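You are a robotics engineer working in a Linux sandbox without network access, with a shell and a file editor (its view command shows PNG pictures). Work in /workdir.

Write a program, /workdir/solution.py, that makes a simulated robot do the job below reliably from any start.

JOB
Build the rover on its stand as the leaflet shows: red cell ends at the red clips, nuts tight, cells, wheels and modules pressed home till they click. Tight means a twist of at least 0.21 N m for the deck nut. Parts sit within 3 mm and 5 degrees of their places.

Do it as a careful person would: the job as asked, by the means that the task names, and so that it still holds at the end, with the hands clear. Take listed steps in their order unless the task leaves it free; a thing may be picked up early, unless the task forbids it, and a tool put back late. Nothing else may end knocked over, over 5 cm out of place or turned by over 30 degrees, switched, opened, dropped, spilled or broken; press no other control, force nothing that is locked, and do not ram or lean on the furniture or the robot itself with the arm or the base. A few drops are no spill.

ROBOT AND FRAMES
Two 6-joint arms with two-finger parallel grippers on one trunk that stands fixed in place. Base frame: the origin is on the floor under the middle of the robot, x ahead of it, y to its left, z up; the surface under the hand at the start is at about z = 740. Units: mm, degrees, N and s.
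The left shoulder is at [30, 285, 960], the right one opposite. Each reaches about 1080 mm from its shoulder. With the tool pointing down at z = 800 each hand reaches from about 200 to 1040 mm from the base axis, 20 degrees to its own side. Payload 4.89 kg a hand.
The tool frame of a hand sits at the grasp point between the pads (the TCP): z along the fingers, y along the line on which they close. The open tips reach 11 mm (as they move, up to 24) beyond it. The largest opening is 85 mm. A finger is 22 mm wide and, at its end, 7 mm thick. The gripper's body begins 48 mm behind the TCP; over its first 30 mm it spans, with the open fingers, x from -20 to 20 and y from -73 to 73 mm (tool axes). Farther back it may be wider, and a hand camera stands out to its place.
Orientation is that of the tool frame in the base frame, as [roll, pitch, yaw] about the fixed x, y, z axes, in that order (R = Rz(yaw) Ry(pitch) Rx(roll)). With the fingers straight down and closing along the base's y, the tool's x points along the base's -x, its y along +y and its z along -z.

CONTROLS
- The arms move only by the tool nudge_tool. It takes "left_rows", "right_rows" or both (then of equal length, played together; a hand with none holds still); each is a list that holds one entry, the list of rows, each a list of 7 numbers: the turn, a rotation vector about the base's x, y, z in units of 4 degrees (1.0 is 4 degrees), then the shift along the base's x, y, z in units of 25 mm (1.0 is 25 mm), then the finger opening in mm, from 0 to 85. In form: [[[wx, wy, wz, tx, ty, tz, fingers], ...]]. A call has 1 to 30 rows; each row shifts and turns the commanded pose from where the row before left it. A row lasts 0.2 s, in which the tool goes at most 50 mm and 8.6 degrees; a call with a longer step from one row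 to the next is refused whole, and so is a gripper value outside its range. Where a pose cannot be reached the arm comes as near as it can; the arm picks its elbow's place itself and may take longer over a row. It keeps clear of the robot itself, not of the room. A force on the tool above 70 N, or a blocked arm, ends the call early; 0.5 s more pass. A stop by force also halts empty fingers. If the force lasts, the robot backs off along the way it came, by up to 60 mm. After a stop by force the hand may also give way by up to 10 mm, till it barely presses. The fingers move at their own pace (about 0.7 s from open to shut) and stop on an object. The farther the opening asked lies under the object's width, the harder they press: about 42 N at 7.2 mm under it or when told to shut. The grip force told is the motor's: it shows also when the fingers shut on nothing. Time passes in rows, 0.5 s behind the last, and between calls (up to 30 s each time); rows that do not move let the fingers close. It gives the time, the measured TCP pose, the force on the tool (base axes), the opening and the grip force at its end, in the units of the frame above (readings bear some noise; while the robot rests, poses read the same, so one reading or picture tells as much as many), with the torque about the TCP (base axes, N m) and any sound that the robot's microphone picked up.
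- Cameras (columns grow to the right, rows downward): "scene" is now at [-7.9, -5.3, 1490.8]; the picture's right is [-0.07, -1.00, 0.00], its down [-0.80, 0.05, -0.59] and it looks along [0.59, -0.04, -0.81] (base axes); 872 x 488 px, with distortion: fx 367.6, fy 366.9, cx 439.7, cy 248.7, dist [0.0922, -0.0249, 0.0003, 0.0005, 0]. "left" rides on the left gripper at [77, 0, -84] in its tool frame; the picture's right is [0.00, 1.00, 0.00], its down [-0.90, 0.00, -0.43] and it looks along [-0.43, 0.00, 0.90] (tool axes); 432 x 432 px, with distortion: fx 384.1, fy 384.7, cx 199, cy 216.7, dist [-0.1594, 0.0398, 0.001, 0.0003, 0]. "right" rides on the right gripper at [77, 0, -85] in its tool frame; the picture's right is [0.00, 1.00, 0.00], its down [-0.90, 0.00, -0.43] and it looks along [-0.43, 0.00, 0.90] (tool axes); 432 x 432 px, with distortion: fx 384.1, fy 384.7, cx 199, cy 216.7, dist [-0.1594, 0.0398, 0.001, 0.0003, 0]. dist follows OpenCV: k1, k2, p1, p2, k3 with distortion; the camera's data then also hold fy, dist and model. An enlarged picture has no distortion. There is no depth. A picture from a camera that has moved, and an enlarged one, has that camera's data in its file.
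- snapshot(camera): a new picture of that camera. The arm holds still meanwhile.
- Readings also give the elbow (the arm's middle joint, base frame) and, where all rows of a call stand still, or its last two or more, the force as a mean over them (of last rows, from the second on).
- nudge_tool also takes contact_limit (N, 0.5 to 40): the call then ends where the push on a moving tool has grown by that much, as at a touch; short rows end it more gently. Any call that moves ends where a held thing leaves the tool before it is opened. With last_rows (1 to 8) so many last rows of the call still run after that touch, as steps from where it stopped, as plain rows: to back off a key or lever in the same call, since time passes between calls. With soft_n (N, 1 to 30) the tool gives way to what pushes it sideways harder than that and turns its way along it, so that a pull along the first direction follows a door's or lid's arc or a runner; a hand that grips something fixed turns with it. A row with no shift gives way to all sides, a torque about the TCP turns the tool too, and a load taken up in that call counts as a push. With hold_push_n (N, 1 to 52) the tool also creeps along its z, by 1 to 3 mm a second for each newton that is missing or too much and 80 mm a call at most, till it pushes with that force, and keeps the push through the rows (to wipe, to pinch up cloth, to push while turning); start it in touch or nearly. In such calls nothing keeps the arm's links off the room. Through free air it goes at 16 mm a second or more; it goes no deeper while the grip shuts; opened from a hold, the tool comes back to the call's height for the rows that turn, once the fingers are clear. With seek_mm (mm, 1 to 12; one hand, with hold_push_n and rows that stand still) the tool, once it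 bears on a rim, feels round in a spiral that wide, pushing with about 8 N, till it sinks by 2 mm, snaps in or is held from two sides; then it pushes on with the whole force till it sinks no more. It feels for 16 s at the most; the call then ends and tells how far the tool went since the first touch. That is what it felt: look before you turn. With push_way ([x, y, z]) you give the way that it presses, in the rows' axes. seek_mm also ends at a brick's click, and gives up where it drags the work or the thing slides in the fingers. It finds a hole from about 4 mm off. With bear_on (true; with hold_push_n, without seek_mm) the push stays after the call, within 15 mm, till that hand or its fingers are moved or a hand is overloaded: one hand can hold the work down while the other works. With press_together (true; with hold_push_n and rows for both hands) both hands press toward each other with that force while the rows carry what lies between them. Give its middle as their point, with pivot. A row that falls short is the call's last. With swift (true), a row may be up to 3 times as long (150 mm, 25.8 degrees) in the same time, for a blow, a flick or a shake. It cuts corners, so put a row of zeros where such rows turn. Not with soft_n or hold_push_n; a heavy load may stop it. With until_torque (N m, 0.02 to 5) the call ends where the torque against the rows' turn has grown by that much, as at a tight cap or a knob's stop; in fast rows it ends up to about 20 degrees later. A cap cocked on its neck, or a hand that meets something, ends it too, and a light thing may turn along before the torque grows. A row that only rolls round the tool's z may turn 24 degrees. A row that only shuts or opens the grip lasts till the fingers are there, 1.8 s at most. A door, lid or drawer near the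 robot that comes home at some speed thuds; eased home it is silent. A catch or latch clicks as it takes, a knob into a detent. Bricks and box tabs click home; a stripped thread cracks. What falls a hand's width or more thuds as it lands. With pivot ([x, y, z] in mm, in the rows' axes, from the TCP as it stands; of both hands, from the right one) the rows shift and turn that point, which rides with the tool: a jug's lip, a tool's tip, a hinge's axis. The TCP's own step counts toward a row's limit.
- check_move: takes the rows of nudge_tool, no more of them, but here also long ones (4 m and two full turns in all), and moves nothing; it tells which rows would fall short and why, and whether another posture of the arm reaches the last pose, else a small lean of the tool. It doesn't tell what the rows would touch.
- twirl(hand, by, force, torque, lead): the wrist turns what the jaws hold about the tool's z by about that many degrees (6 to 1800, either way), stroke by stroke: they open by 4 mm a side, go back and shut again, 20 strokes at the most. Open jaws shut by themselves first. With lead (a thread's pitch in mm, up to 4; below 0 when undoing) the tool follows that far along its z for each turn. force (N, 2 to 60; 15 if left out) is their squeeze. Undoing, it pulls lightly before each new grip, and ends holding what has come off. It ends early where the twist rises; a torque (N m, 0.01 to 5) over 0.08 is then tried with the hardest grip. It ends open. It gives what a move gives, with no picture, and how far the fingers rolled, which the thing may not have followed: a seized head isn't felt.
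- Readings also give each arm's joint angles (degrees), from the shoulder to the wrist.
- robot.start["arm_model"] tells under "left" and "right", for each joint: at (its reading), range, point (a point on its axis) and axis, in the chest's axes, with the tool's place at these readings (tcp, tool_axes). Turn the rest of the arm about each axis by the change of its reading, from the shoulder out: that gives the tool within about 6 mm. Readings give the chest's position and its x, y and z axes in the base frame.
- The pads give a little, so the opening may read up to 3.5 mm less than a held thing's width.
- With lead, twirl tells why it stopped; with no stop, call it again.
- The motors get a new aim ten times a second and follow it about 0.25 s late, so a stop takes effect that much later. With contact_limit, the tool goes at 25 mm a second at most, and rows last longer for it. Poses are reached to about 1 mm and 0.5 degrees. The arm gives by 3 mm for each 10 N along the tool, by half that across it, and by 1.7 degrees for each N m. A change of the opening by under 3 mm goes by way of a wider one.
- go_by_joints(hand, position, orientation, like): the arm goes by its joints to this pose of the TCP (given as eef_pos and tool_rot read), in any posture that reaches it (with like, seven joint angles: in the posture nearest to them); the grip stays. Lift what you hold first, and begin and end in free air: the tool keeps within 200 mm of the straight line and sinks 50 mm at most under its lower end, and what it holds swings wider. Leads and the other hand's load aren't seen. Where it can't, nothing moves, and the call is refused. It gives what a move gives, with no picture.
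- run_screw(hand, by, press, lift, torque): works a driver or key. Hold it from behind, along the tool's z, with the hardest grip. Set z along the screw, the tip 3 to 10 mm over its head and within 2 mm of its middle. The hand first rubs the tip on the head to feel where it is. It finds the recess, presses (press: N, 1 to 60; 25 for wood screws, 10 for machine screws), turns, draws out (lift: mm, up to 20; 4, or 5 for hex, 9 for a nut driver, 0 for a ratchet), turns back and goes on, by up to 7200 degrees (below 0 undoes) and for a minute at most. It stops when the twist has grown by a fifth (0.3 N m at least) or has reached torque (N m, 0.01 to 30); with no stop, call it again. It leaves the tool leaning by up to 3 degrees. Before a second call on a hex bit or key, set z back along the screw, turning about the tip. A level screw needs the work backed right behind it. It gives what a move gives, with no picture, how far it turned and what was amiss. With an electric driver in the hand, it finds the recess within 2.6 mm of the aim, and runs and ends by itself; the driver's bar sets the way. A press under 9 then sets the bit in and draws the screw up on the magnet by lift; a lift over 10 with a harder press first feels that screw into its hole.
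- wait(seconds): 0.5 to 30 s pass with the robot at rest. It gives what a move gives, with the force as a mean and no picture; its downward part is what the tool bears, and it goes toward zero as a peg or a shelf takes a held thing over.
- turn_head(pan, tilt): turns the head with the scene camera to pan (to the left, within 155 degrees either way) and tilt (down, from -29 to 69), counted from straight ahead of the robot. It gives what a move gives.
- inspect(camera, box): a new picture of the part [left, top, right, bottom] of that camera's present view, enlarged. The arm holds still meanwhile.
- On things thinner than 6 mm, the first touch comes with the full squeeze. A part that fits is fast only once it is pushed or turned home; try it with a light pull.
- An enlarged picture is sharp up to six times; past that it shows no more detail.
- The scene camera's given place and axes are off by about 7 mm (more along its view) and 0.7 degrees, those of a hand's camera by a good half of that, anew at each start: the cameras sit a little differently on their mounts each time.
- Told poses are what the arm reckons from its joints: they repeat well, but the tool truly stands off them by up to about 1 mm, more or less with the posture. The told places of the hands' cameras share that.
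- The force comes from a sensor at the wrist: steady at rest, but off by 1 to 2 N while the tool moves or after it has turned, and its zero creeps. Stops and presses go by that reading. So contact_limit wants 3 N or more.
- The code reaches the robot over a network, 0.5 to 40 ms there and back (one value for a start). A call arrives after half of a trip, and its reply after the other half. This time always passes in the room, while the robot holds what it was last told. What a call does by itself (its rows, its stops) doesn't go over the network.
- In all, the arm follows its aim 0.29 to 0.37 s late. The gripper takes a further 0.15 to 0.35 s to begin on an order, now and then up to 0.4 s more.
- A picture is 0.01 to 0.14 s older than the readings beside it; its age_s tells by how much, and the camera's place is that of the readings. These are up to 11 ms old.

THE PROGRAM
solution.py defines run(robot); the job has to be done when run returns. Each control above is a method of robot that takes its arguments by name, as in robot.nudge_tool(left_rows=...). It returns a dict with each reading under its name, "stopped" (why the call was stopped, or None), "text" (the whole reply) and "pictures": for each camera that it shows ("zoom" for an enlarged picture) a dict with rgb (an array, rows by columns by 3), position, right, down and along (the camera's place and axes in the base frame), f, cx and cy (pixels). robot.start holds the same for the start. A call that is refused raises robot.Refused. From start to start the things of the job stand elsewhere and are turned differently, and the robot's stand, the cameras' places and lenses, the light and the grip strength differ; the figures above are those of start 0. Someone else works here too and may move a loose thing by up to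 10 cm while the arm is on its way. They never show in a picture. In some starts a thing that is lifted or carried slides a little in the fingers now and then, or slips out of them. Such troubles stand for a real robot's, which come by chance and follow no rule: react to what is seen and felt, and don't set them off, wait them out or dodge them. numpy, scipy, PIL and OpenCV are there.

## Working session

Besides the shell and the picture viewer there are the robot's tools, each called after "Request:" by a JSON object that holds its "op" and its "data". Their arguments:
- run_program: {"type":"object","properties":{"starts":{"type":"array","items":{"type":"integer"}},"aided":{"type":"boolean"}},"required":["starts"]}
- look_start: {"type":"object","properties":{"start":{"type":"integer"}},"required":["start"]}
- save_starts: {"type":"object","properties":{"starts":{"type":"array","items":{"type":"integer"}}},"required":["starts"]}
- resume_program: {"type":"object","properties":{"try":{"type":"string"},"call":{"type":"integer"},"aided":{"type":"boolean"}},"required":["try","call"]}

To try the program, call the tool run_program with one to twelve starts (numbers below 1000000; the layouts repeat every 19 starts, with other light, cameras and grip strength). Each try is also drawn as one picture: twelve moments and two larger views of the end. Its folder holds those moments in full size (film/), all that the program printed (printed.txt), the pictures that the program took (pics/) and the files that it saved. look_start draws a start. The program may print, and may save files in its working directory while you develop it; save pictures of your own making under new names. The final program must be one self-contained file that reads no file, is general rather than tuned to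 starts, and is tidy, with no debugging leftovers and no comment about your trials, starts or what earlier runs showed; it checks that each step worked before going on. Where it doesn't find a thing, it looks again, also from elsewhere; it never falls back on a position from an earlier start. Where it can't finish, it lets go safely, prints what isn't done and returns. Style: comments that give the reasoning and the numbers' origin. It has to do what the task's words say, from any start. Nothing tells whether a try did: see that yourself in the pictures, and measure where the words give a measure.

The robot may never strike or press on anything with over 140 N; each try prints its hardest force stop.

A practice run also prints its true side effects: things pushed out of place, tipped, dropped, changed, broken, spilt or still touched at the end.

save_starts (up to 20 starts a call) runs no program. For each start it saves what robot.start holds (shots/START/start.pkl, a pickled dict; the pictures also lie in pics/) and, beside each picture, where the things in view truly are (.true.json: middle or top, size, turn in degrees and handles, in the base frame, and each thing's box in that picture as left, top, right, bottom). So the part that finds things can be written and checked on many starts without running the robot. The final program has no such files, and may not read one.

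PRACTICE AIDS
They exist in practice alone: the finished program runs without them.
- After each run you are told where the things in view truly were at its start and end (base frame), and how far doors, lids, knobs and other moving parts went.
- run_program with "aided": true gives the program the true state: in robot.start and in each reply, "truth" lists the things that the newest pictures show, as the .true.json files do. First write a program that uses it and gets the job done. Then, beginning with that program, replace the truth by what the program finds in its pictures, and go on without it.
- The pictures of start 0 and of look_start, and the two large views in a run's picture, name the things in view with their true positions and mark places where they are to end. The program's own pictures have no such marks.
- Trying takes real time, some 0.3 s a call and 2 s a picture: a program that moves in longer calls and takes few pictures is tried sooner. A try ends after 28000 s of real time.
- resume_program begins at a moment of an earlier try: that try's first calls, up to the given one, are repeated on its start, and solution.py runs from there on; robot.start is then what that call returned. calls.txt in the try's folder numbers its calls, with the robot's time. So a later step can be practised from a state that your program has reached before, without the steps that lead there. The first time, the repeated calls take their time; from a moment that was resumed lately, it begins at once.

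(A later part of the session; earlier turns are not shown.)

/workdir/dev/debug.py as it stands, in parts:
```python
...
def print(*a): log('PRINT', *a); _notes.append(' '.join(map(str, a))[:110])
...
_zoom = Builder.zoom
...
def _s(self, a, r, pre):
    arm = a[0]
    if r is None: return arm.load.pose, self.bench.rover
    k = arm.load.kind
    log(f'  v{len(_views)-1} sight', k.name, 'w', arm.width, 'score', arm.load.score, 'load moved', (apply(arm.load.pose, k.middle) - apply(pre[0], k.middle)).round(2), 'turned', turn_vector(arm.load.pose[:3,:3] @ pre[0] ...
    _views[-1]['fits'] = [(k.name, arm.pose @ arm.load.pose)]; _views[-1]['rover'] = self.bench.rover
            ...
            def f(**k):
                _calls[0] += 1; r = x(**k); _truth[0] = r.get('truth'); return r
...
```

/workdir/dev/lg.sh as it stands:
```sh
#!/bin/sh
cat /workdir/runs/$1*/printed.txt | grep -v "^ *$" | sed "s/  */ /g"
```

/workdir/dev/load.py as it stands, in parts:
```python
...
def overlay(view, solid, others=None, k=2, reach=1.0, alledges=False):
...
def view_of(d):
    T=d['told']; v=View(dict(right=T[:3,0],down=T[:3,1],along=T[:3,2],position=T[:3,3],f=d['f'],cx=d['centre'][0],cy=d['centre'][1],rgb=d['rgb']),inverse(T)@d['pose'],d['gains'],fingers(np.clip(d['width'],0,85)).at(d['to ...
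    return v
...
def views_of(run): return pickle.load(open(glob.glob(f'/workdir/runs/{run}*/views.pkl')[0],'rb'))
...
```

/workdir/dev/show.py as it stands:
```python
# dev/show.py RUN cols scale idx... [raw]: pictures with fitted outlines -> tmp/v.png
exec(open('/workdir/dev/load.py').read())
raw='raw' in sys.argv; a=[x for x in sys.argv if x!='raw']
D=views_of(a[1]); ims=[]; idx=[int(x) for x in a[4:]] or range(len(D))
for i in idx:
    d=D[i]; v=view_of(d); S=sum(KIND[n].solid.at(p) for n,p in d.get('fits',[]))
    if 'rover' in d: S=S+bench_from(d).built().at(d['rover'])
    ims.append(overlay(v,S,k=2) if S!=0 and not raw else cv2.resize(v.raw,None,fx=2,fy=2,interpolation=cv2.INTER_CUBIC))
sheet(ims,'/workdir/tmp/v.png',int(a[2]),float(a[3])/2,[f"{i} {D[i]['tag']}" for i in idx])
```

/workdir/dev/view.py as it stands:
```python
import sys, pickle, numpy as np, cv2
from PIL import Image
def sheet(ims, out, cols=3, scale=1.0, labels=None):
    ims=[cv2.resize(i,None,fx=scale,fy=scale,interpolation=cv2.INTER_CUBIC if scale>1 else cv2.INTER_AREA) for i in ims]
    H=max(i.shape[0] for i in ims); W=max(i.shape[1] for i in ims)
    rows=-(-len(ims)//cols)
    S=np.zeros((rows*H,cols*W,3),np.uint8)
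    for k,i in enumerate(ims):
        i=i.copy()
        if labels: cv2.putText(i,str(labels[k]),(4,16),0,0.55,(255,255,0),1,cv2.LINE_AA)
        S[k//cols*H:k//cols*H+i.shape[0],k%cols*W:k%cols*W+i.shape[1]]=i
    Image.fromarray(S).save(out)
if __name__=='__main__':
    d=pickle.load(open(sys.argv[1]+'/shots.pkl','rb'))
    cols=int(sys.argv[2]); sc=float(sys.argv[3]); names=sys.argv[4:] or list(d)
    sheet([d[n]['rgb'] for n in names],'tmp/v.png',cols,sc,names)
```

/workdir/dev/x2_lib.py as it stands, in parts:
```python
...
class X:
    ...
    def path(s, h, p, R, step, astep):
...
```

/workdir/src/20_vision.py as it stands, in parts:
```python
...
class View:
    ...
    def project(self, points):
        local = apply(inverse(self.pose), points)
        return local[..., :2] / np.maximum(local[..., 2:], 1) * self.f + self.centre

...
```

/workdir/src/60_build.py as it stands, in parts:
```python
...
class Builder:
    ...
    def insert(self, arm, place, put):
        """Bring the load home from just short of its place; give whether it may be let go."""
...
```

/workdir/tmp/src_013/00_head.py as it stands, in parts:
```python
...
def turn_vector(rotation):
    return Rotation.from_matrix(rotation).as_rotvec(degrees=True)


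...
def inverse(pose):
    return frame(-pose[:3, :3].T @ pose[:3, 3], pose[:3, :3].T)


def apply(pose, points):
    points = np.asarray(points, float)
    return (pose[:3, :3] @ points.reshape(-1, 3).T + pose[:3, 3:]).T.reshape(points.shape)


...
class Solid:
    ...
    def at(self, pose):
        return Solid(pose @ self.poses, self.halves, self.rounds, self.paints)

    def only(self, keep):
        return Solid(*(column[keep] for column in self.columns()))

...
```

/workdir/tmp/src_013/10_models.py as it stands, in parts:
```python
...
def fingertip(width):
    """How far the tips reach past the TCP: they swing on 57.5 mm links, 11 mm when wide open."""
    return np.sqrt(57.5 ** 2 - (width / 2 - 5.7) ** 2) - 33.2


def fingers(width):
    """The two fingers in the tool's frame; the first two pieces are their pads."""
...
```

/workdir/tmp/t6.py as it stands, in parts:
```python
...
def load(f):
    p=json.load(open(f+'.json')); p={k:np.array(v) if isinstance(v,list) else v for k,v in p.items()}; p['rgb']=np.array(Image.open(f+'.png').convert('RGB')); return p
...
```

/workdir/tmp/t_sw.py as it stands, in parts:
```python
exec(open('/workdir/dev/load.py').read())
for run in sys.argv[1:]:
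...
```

View /workdir/tmp/v.png

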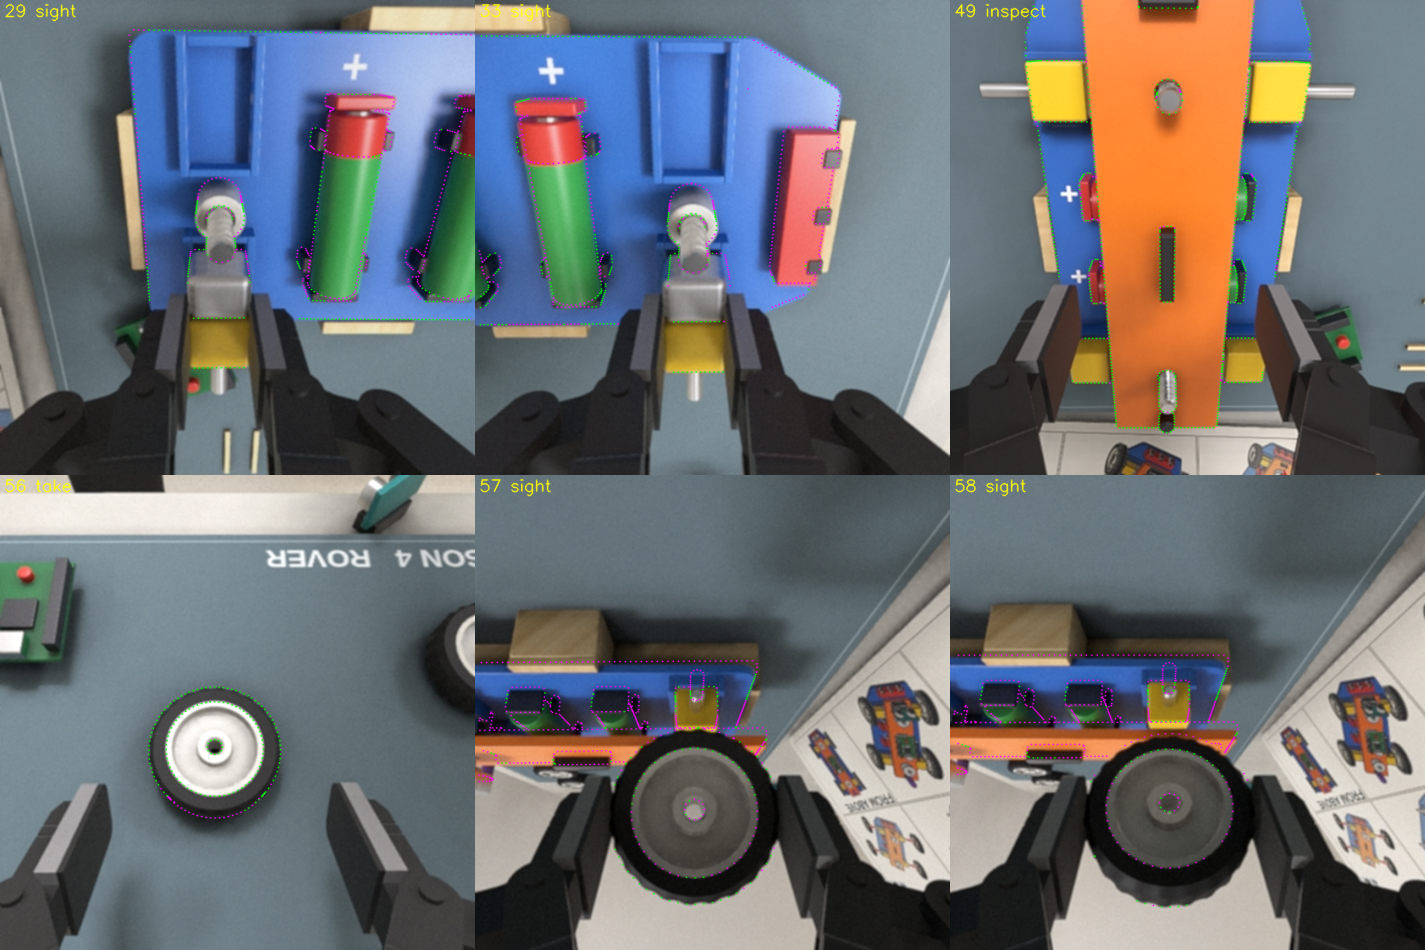

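```bash
cd /workdir && export OMP_NUM_THREADS=1 && cat > tmp/t_rv.py <<'EOF'
exec(open('/workdir/dev/load.py').read())
D=views_of(sys.argv[1]); a,b=int(sys.argv[2]),int(sys.argv[3])
for i,d in enumerate(D):
    if a<=i<=b and d['tag'] in('sight','inspect') and d.get('rover') is not None:
        R=d['rover']; out=[]
        for t in d['truth'] or []:
            c=apply(inverse(R),t['centre'])
            if abs(c[0])<130 and abs(c[1])<70 and -5<c[2]<30: out.append(f"{t['name'].split()[-1][:3]}{c.round(1)}".replace('  ',' '))
        print(i,d['fits'][0][0][:5],R[:3,3].round(1),turn_vector(R[:3,:3]).round(1),*out)
EOF
python3 tmp/t_rv.py 014_start39 0 59 | cut -c1-260; dev/lg.sh 014_start39 | grep calibrate | cut -c1-150
```

```text
16 space [686.1 -49.8 780.8] [ 0.1  0.1 -0. ]
17 space [685.9 -50.  780.8] [ 0.1  0.1 -0.1] spa[64.1 0. 10.3]
19 space [684.8 -49.9 780.8] [0.1 0.1 0.1] spa[65.1 -0.2 10.3]
20 space [684.9 -49.6 780.8] [0.1 0.1 0.1] spa[-66.  -0.3 10.1] spa[65. -0.5 10.3]
22 cell [685.6 -49.9 780.8] [0.1 0.1 0.1] spa[-66.6  0.1 10.1] spa[64.4 -0.2 10.3] cel[20.4 -0.1 29.2]
24 cell [686.3 -49.5 780.8] [0.1 0.1 0.3] spa[-67.3 -0.2 10.1] spa[64.7 -0.8 10.3] cel[20.7 -0.6 9.2]
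27 line  [685.1 -49.9 780.8] [0.1 0.1 0.1] spa[-66.1  0.1 10.1] spa[65.9 -0.2 10.3] cel[-22.1 -1.  10.2] cel[21.9 -0.1 9.2]
29 motor [686.  -49.7 780.8] [ 0.1  0.1 -0.4] mot[64.7 41.2 25.3] spa[-67.  -0.7 10.1] spa[65.  0.2 10.3] cel[-23.  -0.4 10.2] cel[21. -0.1 9.2]
30 motor [685.1 -48.9 780.8] [ 0.1  0.1 -0.6] mot[64.4 40.6 25.3] spa[-67.1 -0.8 10.1] spa[64.9 0.6 10.3] cel[-23.1 -1.3 10.2] cel[20.9 -0.9 9.2]
32 motor [685.5 -49.7 780.8] [0.1 0.1 0.4] mot[-65.2 44.2 26. ] mot[64.8 41.2 10.3] spa[-67.5  0.1 10.1] spa[63.5 -0.8 10.3] cel[-23.5 -0.2 10.2] cel[20.5 -0.5 9.2]
33 motor [686.9 -49.3 780.8] [0.1 0.1 0.3] mot[-67.7 39.7 25. ] mot[64.3 41.9 10.3] spa[-67.9  0.7 10.1] spa[64.1 -0.1 10.3] cel[-23.9 -0.6 10.2] cel[20.1 -0.8 9.2]
34 motor [686.7 -48.9 780.8] [0.1 0.1 0.4] mot[-65.5 39.5 25. ] mot[64.6 40.5 10.3] spa[-67.7  0.5 10.1] spa[64.3 -1.5 10.3] cel[-23.7 -0.9 10.2] cel[20.3 -1.2 9.2]
37 motor [685.9 -51.4 780.8] [0.1 0.1 0.2] mot[-64.8 42.7 25. ] mot[64.2 44.2 10.3] spa[-67.  0.7 10.1] spa[64.  2.2 10.3] cel[-23.  0.5 10.2] cel[20.  1.4 9.2]
39 motor [684.8 -49.2 780.8] [0.1 0.1 0.4] mot[-66.5 41.7 10. ] mot[65.5 40.7 10.3] mot[ 66.8 -45.3 24.4] spa[-65.8 -1.3 10.1] spa[65.2 -0.3 10.3] cel[-21.8 -0.6 10.2] cel[22.2 -1.  9.2]
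40 motor [684.4 -49.3 780.8] [0.1 0.1 0.5] mot[-66.1 41.8 10. ] mot[65.9 40.8 10.3] mot[ 66.2 -43.2 25.4] spa[-66.4 -0.2 10.1] spa[65.6 -0.2 10.3] cel[-22.4 -0.5 10.2] cel[21.6 -0.9 9.2]
42 motor [684.3 -49.6 780.8] [0.1 0.1 0.1] mot[-66.2 41.8 10. ] mot[-64.4 -42.2 26.1] mot[65.8 41.5 10.3] mot[ 65.7 -42.5 10.4] spa[-66.3 -0.2 10.1] spa[65.7 -0.5 10.3] cel[-22.3 -0.3 10.2] cel[21.7 -0.4 9.2]
46 motor [684.7 -50.  780.8] [0.1 0.1 0.2] mot[-66.6 42.2 10. ] mot[-64.9 -42.7 25.1] mot[65.4 41.8 10.3] mot[ 65.1 -43.2 10.4] spa[-66.8  0.2 10.1] spa[65.2 -0.2 10.3] cel[-22.8  0.1 10.2] cel[21.2 -0.1 9.2]
48 deck [683.7 -50.2 780.8] [0.1 0.1 0. ] mot[-65.7 42.2 10. ] mot[-65.7 -42.8 10.1] mot[66.3 42.2 10.3] mot[ 66.3 -42.8 10.4] spa[-65.7 -0.8 10.1] spa[66.3 0.2 10.3] cel[-21.7  0.2 10.2] cel[22.3 0.2 9.2]
49 deck [683.9 -50.5 780.8] [0.1 0.1 0.1] mot[-65.9 42.6 10. ] mot[-66. -42.4 10.1] mot[66.1 42.5 10.3] mot[ 66. -42.5 10.4] spa[-65.9 -0.4 10.1] spa[66.1 0.5 10.3] dec[ 0.1 -0.5 27.2] cel[-21.9  0.5 10.2] cel[22.1 0.5 9.2]
51 nut [683.7 -50.4 780.8] [0.1 0.1 0.2] mot[-65.6 42.7 10. ] mot[-65.9 -42.3 10.1] mot[66.4 42.2 10.3] mot[ 66.1 -42.8 10.4] spa[-65.7 -0.3 10.1] spa[66.3 0.2 10.3] dec[ 0.3 -0.5 27.2] cel[-21.7  0.5 10.2] cel[22.3 0.4 9.2]
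53 nut [684.1 -50.6 780.8] [ 0.1  0.1 -0.1] mot[-66.1 42.6 10. ] mot[-66. -42.4 10.1] mot[65.9 42.8 10.3] mot[ 66. -42.2 10.4] spa[-66.1 -0.4 10.1] spa[65.9 0.8 10.3] dec[-0.1 -0.3 27.2] cel[-22.1 -0.4 10.2] cel[21.9 -0.3 9.2]
57 wheel [685.5 -49.3 780.8] [ 0.1  0.1 -0.3] mot[-66.7 41.  10. ] mot[-67.3 -44.  10.1] mot[64.3 40.6 14.3] mot[ 64.7 -43.4 10.4] spa[-67.5 -1.  10.1] spa[64.5 -1.4 10.3] dec[-1.5 -1.7 28.2] cel[-23.5 -1.8 10.2] cel[20.5 -1.6 9.2]
58 wheel [685.5 -49.3 780.8] [ 0.1  0.1 -0.6] mot[-66.9 41.7 10. ] mot[-67.1 -43.3 10.1] mot[65.1 41. 14.3] mot[ 64.9 -44.  10.4] spa[-66.5 -1.3 10.1] spa[64.5 -1. 10.3] dec[-1.5 -1.6 28.2] cel[-22.5 -0.9 10.2] cel[20.5 -1.4 9.2]
59 wheel [685.4 -52.1 780.8] [ 0.1  0.1 -0.9] mot[-67.1 44.1 10. ] mot[-66.8 -40.9 10.1] mot[64.9 46.2 15.3] mot[ 65.2 -40.8 10.4] spa[-66.5  1.2 10.1] spa[64.6 1.1 10.3] dec[-1.5 1.2 28.2] cel[-23.5  1.8 10.2] cel[20.5 1.5 9.2]
[15 41s c9] calibrate 1 [688.24 -50.08 780.66] r[-0.01 0.21 -0.01] mount [ 0.16 1.27 -0.79] r[-0.65 0.04 0.01] 0.6
[19 52s c11] calibrate 2 [684.97 -47.53 780.29] r[0.13 0.19 0.66] mount [-0.05 -0.62 -3.13] r[-0.52 0.59 -0.51] 0.6
[22 59s c13] calibrate 3 [684.48 -48.91 781.61] r[0.2 0.19 0.08] mount [-0.29 0.39 -4.34] r[-0.44 0.34 0.13] 0.59
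[26 70s c15] calibrate 4 [685.06 -49.6 781.75] r[0.14 0.2 0.08] mount [-0.9 1.12 -4.43] r[-0.42 0.32 0.12] 0.59
[32 86s c17] calibrate 5 [685.06 -49.58 781.82] r[0.1 0.11 0.04] mount [-0.64 1.02 -4.56] r[-0.45 0.26 0.11] 0.59
[38 98s c19] calibrate 6 [685.16 -49.67 781.69] r[0.09 0.06 0.03] mount [-0.8 0.72 -4.43] r[-0.53 0.28 0.11] 0.53
[52 127s c23] calibrate 6 [685.1 -49.69 780.79] r[0.08 0.1 0.03] mount [-0.81 0.65 -3.67] r[-0.45 0.28 0.11] 0.54
[64 156s c26] calibrate 1 [685.19 -49.68 780.89] r[0.07 0.11 0.02] mount [-0.28 -6.56 -0.19] r[ 0.04 0.23 -0. ] 0.56
[69 170s c28] calibrate 2 [684.97 -49.64 781.78] r[0.11 0.14 0.15] mount [-2.29 -4.9 -1.05] r[0.25 0.61 0.07] 0.55
[72 180s c30] calibrate 3 [685.05 -49.66 782.3 ] r[0.12 0.15 0.03] mount [-1.9 -4.05 -1.16] r[0.33 0.51 0.31] 0.54
[77 196s c32] calibrate 4 [686.09 -49.91 782.69] r[ 0.1 0.11 -0.01] mount [-1.89 -2.74 -1.35] r[0.37 0.45 0.29] 0.54
[83 218s c34] calibrate 5 [686.21 -49.65 783.28] r[ 0.07 0.03 -0. ] mount [-1.61 -3.09 -1.96] r[0.24 0.45 0.29] 0.54
[83 230s c34] calibrate 5 [686.19 -49.65 782.94] r[0.07 0.04 0.02] mount [-1.67 -3.19 -1.66] r[0.26 0.46 0.28] 0.55
[83 233s c34] calibrate 3 [685.1 -49.69 780.79] r[0.08 0.1 0.03] mount [2.3 9.59 2.55] r[-0.05 0.01 0.25] 0.56
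```

```bash
cd /workdir && export OMP_NUM_THREADS=1 && dev/lg.sh 014_start49 | sed 's/stopped in row [0-9]* (.* hand): //; s/the [a-z]* tool went since the first touch.*//; s/; the commanded.*//; s/load moved/mv/; s/it sank and bears again, or is held from two sides/SANK/' > tmp/l49.txt; sed -n '/==== motor/,/==== controller/p' tmp/l49.txt | grep -v "measure \(sonar\|beacon\|controller\|line\|nut\)\|search 0\|plan \|calibrate\|insert\|cont=4 F" | cut -c1-140; python3 - <<'EOF'
import sys; sys.path.insert(0,'/workdir/dev')
from view import sheet
import cv2
ims=[cv2.imread(f'/workdir/runs/014_start74/pics/{n}_zoom.png')[...,::-1] for n in ('031','034','036','042')]
sheet(ims,'/workdir/tmp/v.png',4,0.7,['031','034','036','042'])
EOF
```

```text
[332 1104s c152] ==== motor
[337 1116s c155] v26 measure motor True 0.59 at [-85.9 162.7 -20.9] moved [ 1.1 -0.6 0.8] tipped 0.49
[337 1117s c155] v26 measure motor True 0.66 at [-140.4 160.8 -20.9] moved [ 1.5 -1.9 1.1] tipped 1.27
[353 1160s c165] v27 sight motor w 19.8 score 0.52 mv [0.43 0.36 0.22] turned [0. 1.1 0.2] rover [-0.44 0.06 -0.37]
[359 1182s c170] nudge cont=4 off [-0.02 0.5 8.94] F [0.1 0. 0.7] w 19.8 TOUCH :: 
[368 1225s c171] nudge hold=8 seek=4 off [-2.22 2.2 2.74] F [-0.2 0.2 1.6] w 19.8 SANK :: 
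[377 1243s c177] touch rise 1.72
[377 1243s c177] ==== motor
[380 1254s c179] v28 measure motor True 0.7 at [-141.9 160.1 -21. ] moved [-0.2 -0. -0. ] tipped 0.64
[392 1290s c187] v29 sight motor w 19.8 score 0.53 mv [0.16 0.51 0.21] turned [-0. 1.1 0.1] rover [ 1.38 -1.01 0.24]
[398 1308s c192] nudge cont=4 off [ 0.89 0.51 12.08] F [-0.3 -1. 1.6] w 19.8 TOUCH :: 
[402 1328s c193] nudge hold=8 seek=4 off [-1.11 -0.69 5.08] F [0.1 0.3 1.6] w 19.8 SANK :: 
[408 1347s c199] v30 sight motor w 19.8 score 0.56 mv [0.17 0.02 0.06] turned [ 0. 0.4 -0. ] rover [0.39 0.2 1.08]
[415 1368s c204] nudge cont=4 off [-0.11 -0.33 5.38] F [ 0.3 -0.5 1.3] w 19.8 TOUCH :: 
[423 1412s c205] nudge hold=8 seek=4 off [-1.71 -2.03 2.38] F [ 0.7 -0.5 0.7] w 19.8 SANK :: 
[433 1440s c211] touch rise 1.19
[433 1440s c211] ==== motor
[443 1462s c214] v31 measure motor True 0.57 at [ -78.2 -161. -21.1] moved [ 0.6 0. -0.2] tipped 0.97
[443 1463s c214] v31 measure motor True 0.53 at [-133.6 -160.3 -21.3] moved [ 0.3 1.2 -0.2] tipped 0.76
[456 1499s c222] v32 sight motor w 19.8 score 0.45 mv [ 0.03 -0.09 0.35] turned [ 0. -1.7 0.1] rover [ 1.34 -0.15 2.65]
[462 1515s c227] nudge cont=4 off [-0.29 -0.23 12.72] F [-0.8 0.4 1.8] w 19.8 TOUCH :: 
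[470 1540s c228] nudge hold=8 seek=4 off [-0.39 -5.13 3.72] F [-0.2 -0.4 1.9] w 19.8 SANK :: 
[478 1553s c234] touch rise 4.5
[479 1556s c236] v33 inspect motor True 0.58 [-0.3 1. -0.4 -0.3 0.3 -0.8]
[479 1556s c236] PRINT motor: the motor does not sit right
[484 1564s c240] v34 measure motor True 0.53 at [ 66.2 -44.3 13.5] moved [-0. -2.2 4.4] tipped 3.91
[496 1580s c248] v35 sight motor w 19.8 score 0.48 mv [0.36 0.16 0.1 ] turned [-0. -0.2 0.2] rover [-0.48 0.36 1.41]
[502 1590s c253] nudge cont=4 off [ 0.6 -0.16 11.66] F [-0.4 0.2 1.7] w 19.8 TOUCH :: 
[512 1623s c254] nudge hold=8 seek=4 off [ 1.5 -1.16 3.86] F [0.1 0.9 1.7] w 19.8 SANK :: 
[520 1637s c260] touch rise 4.6
[521 1644s c262] v36 inspect motor True 0.56 [-0.5 -1.5 -0.2 -0.7 0.2 -1. ]
[521 1644s c262] PRINT motor: the motor does not sit right
[532 1660s c266] v37 measure motor True 0.6 at [ 66.4 -44.2 14. ] moved [-0.3 -2.1 5.1] tipped 3.52
[546 1685s c276] v38 sight motor w 19.8 score 0.46 mv [0.83 0.23 0.26] turned [-0. 1.2 0.1] rover [-0.16 0.25 -0.87]
[554 1705s c281] nudge cont=4 off [ 0.33 -0.1 4.88] F [0.4 0. 1.9] w 19.8 TOUCH :: 
[563 1733s c282] nudge hold=8 seek=4 off [ 0.33 -0.5 0.58] F [0.8 0.7 1. ] w 19.8 SANK :: 
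[572 1746s c288] touch rise 0.2
[572 1746s c288] ==== motor
[576 1751s c290] v39 measure motor True 0.69 at [-135.9 -160.5 -20.9] moved [-0.2 -0.1 0.3] tipped 0.08
[591 1770s c300] v40 sight motor w 19.8 score 0.55 mv [-0.35 -0.55 0.19] turned [-0. 1. -0.1] rover [-0.33 0.28 1.18]
[597 1779s c305] nudge cont=4 off [ 0.02 -0.28 8.96] F [-0.2 -0.3 0.7] w 19.8 TOUCH :: 
[604 1797s c306] nudge hold=8 seek=4 off [-1.58 0.42 0.46] F [-0.3 -0.2 1.2] w 19.8 SANK :: 
[614 1812s c312] touch rise -0.02
[614 1812s c312] ==== deck
[621 1820s c315] v41 measure deck True 0.59 at [ 100.3 -269.8 -16.5] moved [-1.1 0.4 -1.1] tipped 0.85
[634 1835s c321] v42 sight deck w 54.1 score 0.59 mv [ 1.25 -0.2 -0.57] turned [-0. 0.8 0. ] rover [-0.19 -1.29 0.21]
[645 1847s c326] nudge cont=4 off [ 0.06 -0.2 0.51] F [-0.1 -0.2 0.8] w 54.1 TOUCH :: 
[648 1852s c329] v43 inspect deck True 0.67 [ 0.5 -0.3 -0.3 0.2 -0.2 1. ]
[648 1852s c329] ==== nut
[667 1871s c340] v45 sight nut w 25.6 score 0.44 mv [ 0.46 -0.22 0.01] turned [ 0. -0.5 0. ] rover [ 0.02 -0.1 -0.2 ]
[674 1881s c344] nudge cont=4 off [ 0.87 -0.29 6.76] F [ 0.7 -0.1 0.4] w 25.9 TOUCH :: 
[677 1884s c346] ==== nut
[680 1888s c348] v46 measure wheel True 0.54 at [-113.5 -275.4 -22.6] moved [ 0.1 0.2 -0. ] tipped 0.61
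[696 1913s c358] v47 sight nut w 25.9 score 0.49 mv [ 0.47 -0.22 0. ] turned [ 0. -0.6 0. ] rover [-0.18 0.23 -0.01]
[705 1934s c363] nudge cont=4 off [ 0.38 -0.03 6.6 ] F [-0.2 -0.1 1.3] w 25.9 TOUCH :: 
[708 1940s c365] ==== wheel
[712 1944s c367] v48 measure wheel True 0.57 at [ -60. -469.2 -32.9] moved [-1. 1.5 -0. ] tipped 0.27
[722 1955s c371] v49 measure wheel True 0.42 at [-116.8 274.3 -22.7] moved [1.7 0.8 1.5] tipped 2.22
[722 1956s c371] v49 measure wheel True 0.41 at [-117.3 363.1 -22.4] moved [ 2.1 -0.2 2. ] tipped 2.35
[739 1979s c380] v50 sight wheel w 56.0 score 0.57 mv [-2.02 -1.33 2.16] turned [-0. 0.9 -0. ] rover [ 0.43 -0.15 0.48]
[752 2010s c386] nudge hold=9 off [ 0.08 -2.48 0.49] F [-1. 8.9 1.5] w 56.0 None :: heard: snap
[757 2015s c389] ==== wheel
[765 2027s c394] v51 measure wheel True 0.43 at [-114.1 364.6 -22.6] moved [ 0.3 1.1 -0.1] tipped 3.15
[780 2043s c402] v52 sight wheel w 56.0 score 0.57 mv [-0.76 -1.25 2.16] turned [0. 2.3 0. ] rover [-0.71 0.22 0.24]
[793 2058s c408] nudge hold=9 off [-0.42 -2.69 -0.65] F [-4.7 9.5 3. ] w 56.0 None :: heard: snap
[798 2064s c411] ==== wheel
[808 2071s c415] v53 measure wheel True 0.46 at [-111.3 -276.9 -22.9] moved [ 0.3 0.1 -0.3] tipped 0.37
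[824 2088s c424] v54 sight wheel w 56.0 score 0.56 mv [ 0.76 -0.26 -0.19] turned [0. 0.5 0. ] rover [ 0.93 1.17 -1.24]
[834 2109s c429] nudge hold=9 off [0.44 2.22 0.53] F [ -1.8 -10.8 0.4] w 56.0 None :: heard: snap
[839 2114s c432] ==== wheel
[844 2121s c435] v55 measure wheel False 0.57 at [ -66.6 -467.9 -32.9] moved [0. 0. 0.] tipped 0.27
[844 2121s c435] PRINT wheel: the wheel is not where it was
[861 2326s c443] v57 measure wheel True 0.49 at [ -66.9 -468.1 -32.8] moved [-0.2 -0.2 -0.9] tipped 0.12
[877 2347s c449] v58 sight wheel w 55.7 score 0.55 mv [ 0.61 -0.22 -0.32] turned [-0. 1.2 -0.1] rover [0.26 0.04 1. ]
[891 2372s c455] nudge hold=9 off [-0.78 2.09 -0.18] F [-3.2 -8.3 -1. ] w 55.7 None :: heard: snap
[897 2382s c458] ==== controller
```

View /workdir/tmp/v.png

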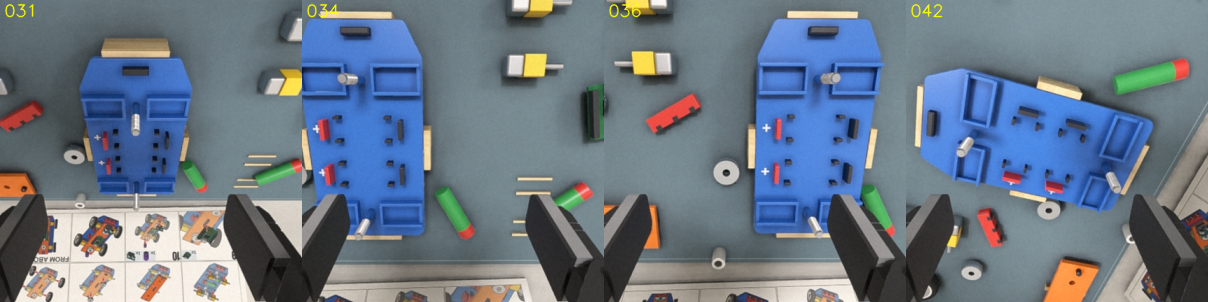

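```bash
cd /workdir && python3 - <<'EOF'
import sys,glob; sys.path.insert(0,'/workdir/dev')
from view import sheet
import cv2
fs=sorted(glob.glob('/workdir/runs/014_start74/pics/*_zoom.png')); print(len(fs),[f[-12:-9] for f in fs[:24]])
import os; print(sorted(os.listdir('/workdir/runs/014_start74/film')))
EOF
sed -n 1,33p runs/014_start74/calls.txt | tr '\n' ';'
```

```text
170 ['004', '005', '006', '010', '013', '015', '018', '021', '031', '034', '036', '039', '042', '046', '049', '056', '063', '067', '069', '073', '074', '078', '080', '083']
['00_0s.png', '01_30s.png', '02_57s.png', '03_144s.png', '04_205s.png', '05_261s.png', '06_330s.png', '07_416s.png', '08_521s.png', '09_722s.png', '10_894s.png', '11_1086s.png']
1 2.1 s nudge_tool;2 4.2 s nudge_tool;3 4.2 s snapshot;4 4.7 s inspect;5 9.0 s inspect;6 9.0 s inspect;7 11.8 s nudge_tool;8 15.4 s nudge_tool;9 15.5 s inspect;10 23.2 s nudge_tool;11 23.2 s inspect;12 25.8 s nudge_tool;13 25.8 s inspect;14 30.3 s nudge_tool;15 30.3 s inspect;16 36.7 s nudge_tool;17 36.7 s inspect;18 44.6 s nudge_tool;19 46.5 s nudge_tool;20 49.5 s nudge_tool;21 50.8 s nudge_tool;22 56.8 s nudge_tool;23 61.4 s nudge_tool;24 61.4 s inspect;25 65.4 s nudge_tool;26 65.5 s inspect;27 68.1 s nudge_tool;28 68.1 s inspect;29 72.8 s nudge_tool;30 72.8 s inspect;31 79.3 s nudge_tool;32 79.4 s inspect;33 114.2 s nudge_tool;
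```

```bash
cd /workdir && python3 - <<'EOF'
import sys,glob; sys.path.insert(0,'/workdir/dev')
from view import sheet
import cv2
ns=('046','049','056')
ims=[cv2.imread(f'/workdir/runs/014_start74/pics/{n}_zoom.png')[...,::-1] for n in ns]
sheet(ims,'/workdir/tmp/v.png',3,0.9,list(ns))
EOF
```

```text
(no output)
```

View /workdir/tmp/v.png

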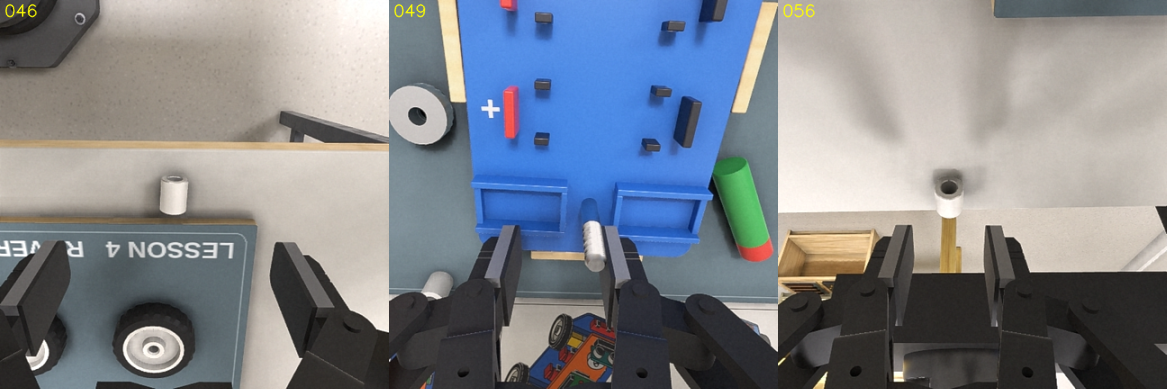

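```bash
cd /workdir && export OMP_NUM_THREADS=1 && python3 tmp/t_rv.py 014_start49 0 43 | cut -c1-250; sed -n '/==== spacer/,/==== motor/p' tmp/l49.txt | grep "plan .*cost\|PRINT\|===\|seek" | cut -c1-120 | head -32
```

```text
14 space [634.3  49.6 780.6] [0.2 0.2 0.1]
15 space [634.2  49.2 780.6] [ 0.2  0.2 -0. ] spa[66.8 -0.1 10.6]
17 space [633.9  49.7 780.6] [ 0.2  0.2 -0.1] spa[67.1 -0.6 10.6]
18 space [633.6  49.8 780.6] [ 0.2  0.2 -0.1] spa[67.3 -0.6 10.6] spa[-64.7  0.1 10.2]
20 cell [633.5  50.2 780.6] [0.2 0.2 0. ] spa[67.5 -1.2 10.6] spa[-64.5 -0.1 10.2] cel[21.4 -1.1 27.5]
21 cell [634.1  44.9 780.6] [ 0.2  0.2 -1.5] spa[-64.2  1.5 16.2] cel[22.8 3.8 28.5]
23 cell [634.3  46.4 780.6] [ 0.2  0.2 -1.5] spa[66.7 -1.6 15.6] spa[-65.4 -0.  12.2] cel[22.6 -0.7 14.5] cel[-22.4 -0.9 28.3]
25 line  [635.   45.8 780.6] [ 0.2  0.2 -1.8] spa[66. -0.7 15.6] spa[-66.1  0.2 12.2] cel[21.9 -0.1 14.5] cel[-22.1 -0.4 13.3]
27 motor [635.1  45.4 780.6] [ 0.2  0.2 -2.2] mot[65.2 44.2 23.5] spa[66.9 0.2 15.6] spa[-65.2  0.1 12.2] cel[22.9 0.5 14.5] cel[-21.2  0.8 13.3]
29 motor [634.1  45.7 780.6] [ 0.2  0.2 -0.8] mot[-64.8 44.4 23.1] mot[66.2 43.3 11.5] spa[66.9 1.3 13.6] spa[-66.1  0.4 13.2] cel[22.9 0.7 12.5] cel[-21.1  1.  13.3]
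30 motor [634.3  46.8 780.6] [ 0.2  0.2 -0.4] mot[-65.7 42.8 24.1] mot[66.3 43.8 11.5] spa[66.6 1.8 13.6] spa[-65.4  0.7 13.2] cel[22.7 0.4 12.5] cel[-21.4  1.1 13.3]
32 motor [634.2  49.4 780.6] [0.2 0.2 0.9] mot[-65.6 39.6 10.1] mot[66.5 41.6 11.5] mot[ 65.1 -44.4 25.8] spa[66.8 -1.4 13.6] spa[-65.3 -2.4 12.2] cel[22.8 -1.8 13.5] cel[-21.2 -2.1 13.4]
33 motor [634.   47.8 780.6] [0.2 0.2 0.2] mot[-64.9 42.4 11.1] mot[67.1 42. 11.5] mot[ 65.8 -43.  15.8] spa[66. -1. 13.6] spa[-65.  0.4 13.2] cel[23. -0.8 12.5] cel[-21.  -0.7 13.3]
35 motor [634.3  49.2 780.6] [ 0.2  0.2 -0.3] mot[-65.6 40.5 11.1] mot[66.4 41.2 11.5] mot[ 65.8 -41.8 25.7] spa[66.6 -0.8 13.6] spa[-65.4 -1.5 13.2] cel[22.6 -2.1 12.5] cel[-21.4 -1.3 13.3]
36 motor [634.2  49.4 780.6] [0.2 0.2 0.4] mot[-65.  42.1 11.1] mot[67. 42.2 11.5] mot[ 67.4 -43.8 14.8] spa[66.8 0.2 12.6] spa[-64.3  0.1 12.2] cel[22.7 -0.5 12.5] cel[-21.3 -0.2 13.3]
38 motor [634.5  48.5 780.6] [0.2 0.2 0.2] mot[-64.3 43.8 11.1] mot[66.7 42.3 11.5] mot[ 66.3 -40.7 24.7] spa[66.5 0.3 12.6] spa[-65.5  1.8 12.2] cel[22.5 0.4 12.5] cel[-21.5  0.6 13.3]
40 motor [634.7  49.7 780.6] [ 0.2  0.2 -0.1] mot[-64.9 42.2 10.1] mot[-65.8 -43.7 26.3] mot[66.1 42.5 10.5] mot[ 66.3 -42.5 10.8] spa[66.2 0.5 10.6] spa[-64.8  0.2 10.2] cel[22.2 -0.6 10.5] cel[-21.8  0.3 10.3]
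42 deck [633.5  49.9 780.6] [ 0.2  0.2 -0.3] mot[-64.7 42.8 10.1] mot[-65.3 -42.2 10.3] mot[66.3 43.5 10.5] mot[ 67.7 -41.5 10.8] spa[66.5 1.5 10.6] spa[-64.5  0.8 10.2] cel[22.5 0.2 10.5] cel[-21.5  0.  10.3]
43 deck [633.7  49.8 780.6] [ 0.2  0.2 -0.2] mot[-64.9 43.  10.1] mot[-65.6 -42.  10.3] mot[66.1 43.5 10.5] mot[ 67.4 -42.5 10.8] spa[66.2 0.5 10.6] spa[-64.8  1.  10.2] dec[ 1.2 0.3 27.4] cel[22.2 0.4 10.5] cel[-21.8  0.2 10.3]
[75 242s c32] ==== spacer
[75 255s c32] plan spacer 13.1s cost 9.1 right w16 o32 lean 0/0 yaw 165/0 mid [-6. 0. 23.] slide [0. 0. 0.]
[113 341s c35] plan spacer 3.3s cost 9.2 right w16 o32 lean 0/0 yaw 165/0 mid [-6. 0. 23.] slide [0. 0. 0.]
[152 474s c54] ==== spacer
[152 475s c54] plan spacer 1.5s cost 7.1 left w16 o32 lean 0/0 yaw 0/0 mid [ 0. 0. 23.] slide [0. 0. 0.]
[164 505s c57] plan spacer 1.3s cost 6.4 left w16 o32 lean 1/0 yaw 0/0 mid [ 0. 0. 23.] slide [0. 0. 0.]
[196 601s c75] ==== cell
[196 604s c75] plan cell 0.1s cost 7.1 left w18 o34 lean 0/0 yaw -90/-90 mid [-0. -0. 21.] slide [0. 0. 0.]
[203 628s c77] plan cell 0.1s cost 6.3 left w18 o34 lean 3/0 yaw -90/-90 mid [ 0. -0. 20.] slide [0. 0. 0.]
[237 794s c95] nudge hold=9 seek=4 off [-1.11 0.91 4.76] F [ 0.2 -0.3 0.4] w 17.6 SANK :: 
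[259 900s c110] ==== cell
[259 903s c110] plan cell 3.9s cost 15.2 left w18 o24 lean 0/0 yaw -6/89 mid [-6. 0. 18.] slide [0. 0. 0.]
[267 920s c113] plan cell 1.8s cost 12.7 left w18 o24 lean 1/0 yaw -6/89 mid [-0. -0. 18.] slide [0. 0. 0.]
[300 1009s c132] ==== line sensor
[300 1010s c132] plan line sensor 0.3s cost 5.4 left w56 o72 lean 0/0 yaw 45/-1 mid [ 0. 0. 17.] slide [0. 0. 0.]
[304 1019s c135] plan line sensor 0.1s cost 5.5 left w56 o72 lean 1/0 yaw 46/-1 mid [ 0. -0. 17.] slide [0. 0. 0.]
[332 1104s c152] ==== motor
```

```bash
cd /workdir && export OMP_NUM_THREADS=1 && sed -n '/\[196 601s c75\] ==== cell/,/==== line/p' tmp/l49.txt | cut -c1-170; grep "c9[2-9]\]" runs/014_start49/printed.txt | cut -c1-400 | grep seek; python3 dev/show.py 014_start49 3 1.1 20 21 23
```

```text
[196 601s c75] ==== cell
[196 604s c75] plan cell 2.6s None
[196 604s c75] plan cell 0.1s cost 7.1 left w18 o34 lean 0/0 yaw -90/-90 mid [-0. -0. 21.] slide [0. 0. 0.]
[203 626s c77] v19 measure cell True 0.59 at [103.7 181.9 -21.2] moved [-0. 1. 1.1] tipped 2.67
[203 627s c77] v19 measure controller True 0.45 at [ 79.7 281. -20.1] moved [0.8 0.8 1. ] tipped 1.76
[203 628s c77] plan cell 0.1s cost 6.3 left w18 o34 lean 3/0 yaw -90/-90 mid [ 0. -0. 20.] slide [0. 0. 0.]
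[219 684s c87] v20 sight cell w 17.6 score 0.64 mv [ 0.92 -1.21 0.09] turned [ 0. 1.4 -0.1] rover [ 0.14 -0.14 0.37]
[226 722s c92] nudge cont=4 off [-0.41 0.11 12.06] F [0. 0.1 0.6] w 17.6 TOUCH :: 
[228 737s c93] nudge hold=9 off [-0.11 0.21 9.36] F [-0.1 1.2 6.5] w 17.6 None :: 
[237 794s c95] nudge hold=9 seek=4 off [-1.11 0.91 4.76] F [ 0.2 -0.3 0.4] w 17.6 SANK :: 
[240 816s c97] nudge hold=14 off [-1.01 0.91 4.16] F [-3.5 0.9 12.5] w 17.6 None :: 
[241 823s c98] insert cell False off [-0.81 0.91 4.26]
[244 840s c101] v21 sight cell w 17.6 score 0.58 mv [-2.29 0.42 1.49] turned [ 0. -6.6 0.3] rover [-1.46 0.54 -5.27]
[252 872s c106] nudge cont=4 off [ 0.79 0.24 12.31] F [ 0. -0.2 -1.2] w 17.6 TOUCH :: 
[254 885s c107] nudge hold=9 off [0.19 0.14 3.21] F [-1.2 -0.1 6. ] w 17.6 None :: heard: snap
[255 889s c108] insert cell True off [0.19 0.04 3.21]
[259 900s c110] ==== cell
[259 903s c110] plan cell 3.9s cost 15.2 left w18 o24 lean 0/0 yaw -6/89 mid [-6. 0. 18.] slide [0. 0. 0.]
[267 918s c113] v22 measure cell True 0.64 at [ 77.4 82.5 -22.2] moved [ 0. 1.4 -0.1] tipped 0.67
[267 920s c113] plan cell 1.8s cost 12.7 left w18 o24 lean 1/0 yaw -6/89 mid [-0. -0. 18.] slide [0. 0. 0.]
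[278 936s c118] nudge cont=4 F [0.4 0.7 1. ] w 24.3 TOUCH :: 
[286 958s c123] v23 sight cell w 17.6 score 0.56 mv [-0.45 0.41 0.05] turned [-0. 0.4 -0.2] rover [-0.02 0.25 1.46]
[293 984s c128] nudge cont=4 off [ 0.16 -0.29 8.84] F [-0.1 -0.1 0.5] w 17.6 TOUCH :: 
[296 992s c129] nudge hold=9 off [ 0.36 -0.79 4.04] F [-1.7 1.1 6.6] w 17.6 None :: heard: snap
[296 998s c130] insert cell True off [ 0.36 -0.79 4.14]
[300 1009s c132] ==== line sensor
[237 794s c95]     nudge hold=9 seek=4 off [-1.11  0.91  4.76] F [ 0.2 -0.3  0.4] w 17.6 stopped in row 8 (left hand): it sank and bears again, or is held from two sides :: the left tool went since the first touch: [-1.2, 1.0, -4.6] | 
```

View /workdir/tmp/v.png

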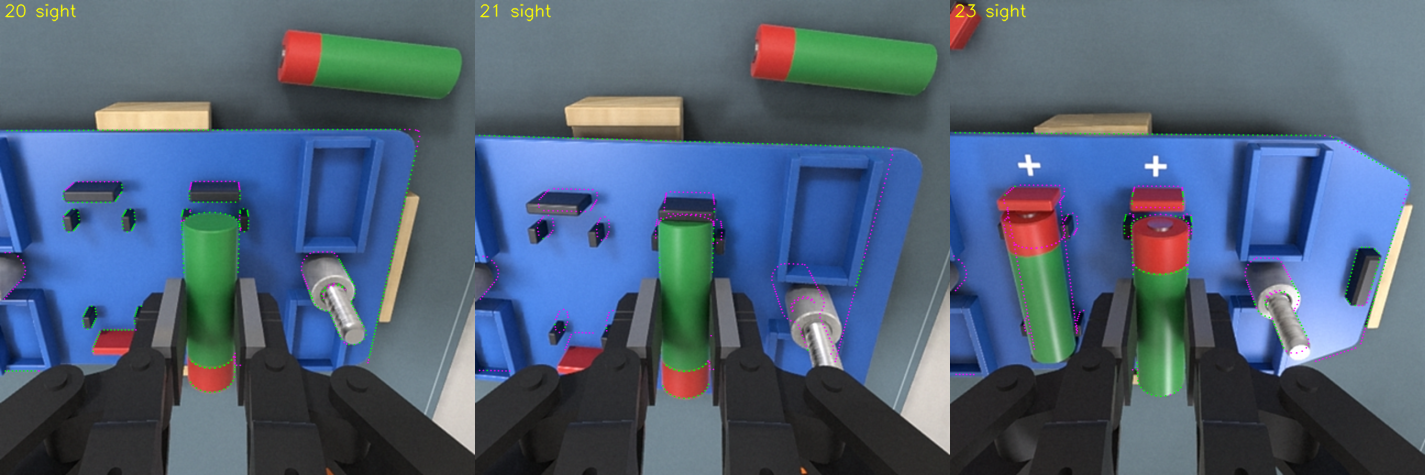

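```bash
cd /workdir && export OMP_NUM_THREADS=1
cat > tmp/t_fing.py <<'EOF'
exec(open('/workdir/dev/load.py').read())
ims=[]
for run,i in (('014_start49',4),('014_start39',9),('013_start40',14)):
    D=views_of(run); d=D[i]; v=view_of(d); S=fingers(d['width']).only(slice(2)).at(d['tool']); v.hands=None
    im=overlay(v,S,k=4,alledges=True); print(v.size,v.f,d['width'])
    for sgn in (1,-1):
        c=((v.project(apply(d['tool'],(0,sgn*(d['width']/2+3),fingertip(d['width'])-12)))+.5)*4).astype(int)
        ims.append(np.pad(im,((300,300),(300,300),(0,0)))[c[1]+60:c[1]+540,c[0]+100:c[0]+500])
cv2.imwrite('tmp/v.png',np.vstack([np.hstack(ims[0::2]),np.hstack(ims[1::2])])[...,::-1])
EOF
python3 tmp/t_fing.py
```

```text
[432 432] 343.5 85.1
[432 432] 343.5 85.2
[432 432] 343.5 85.3
```

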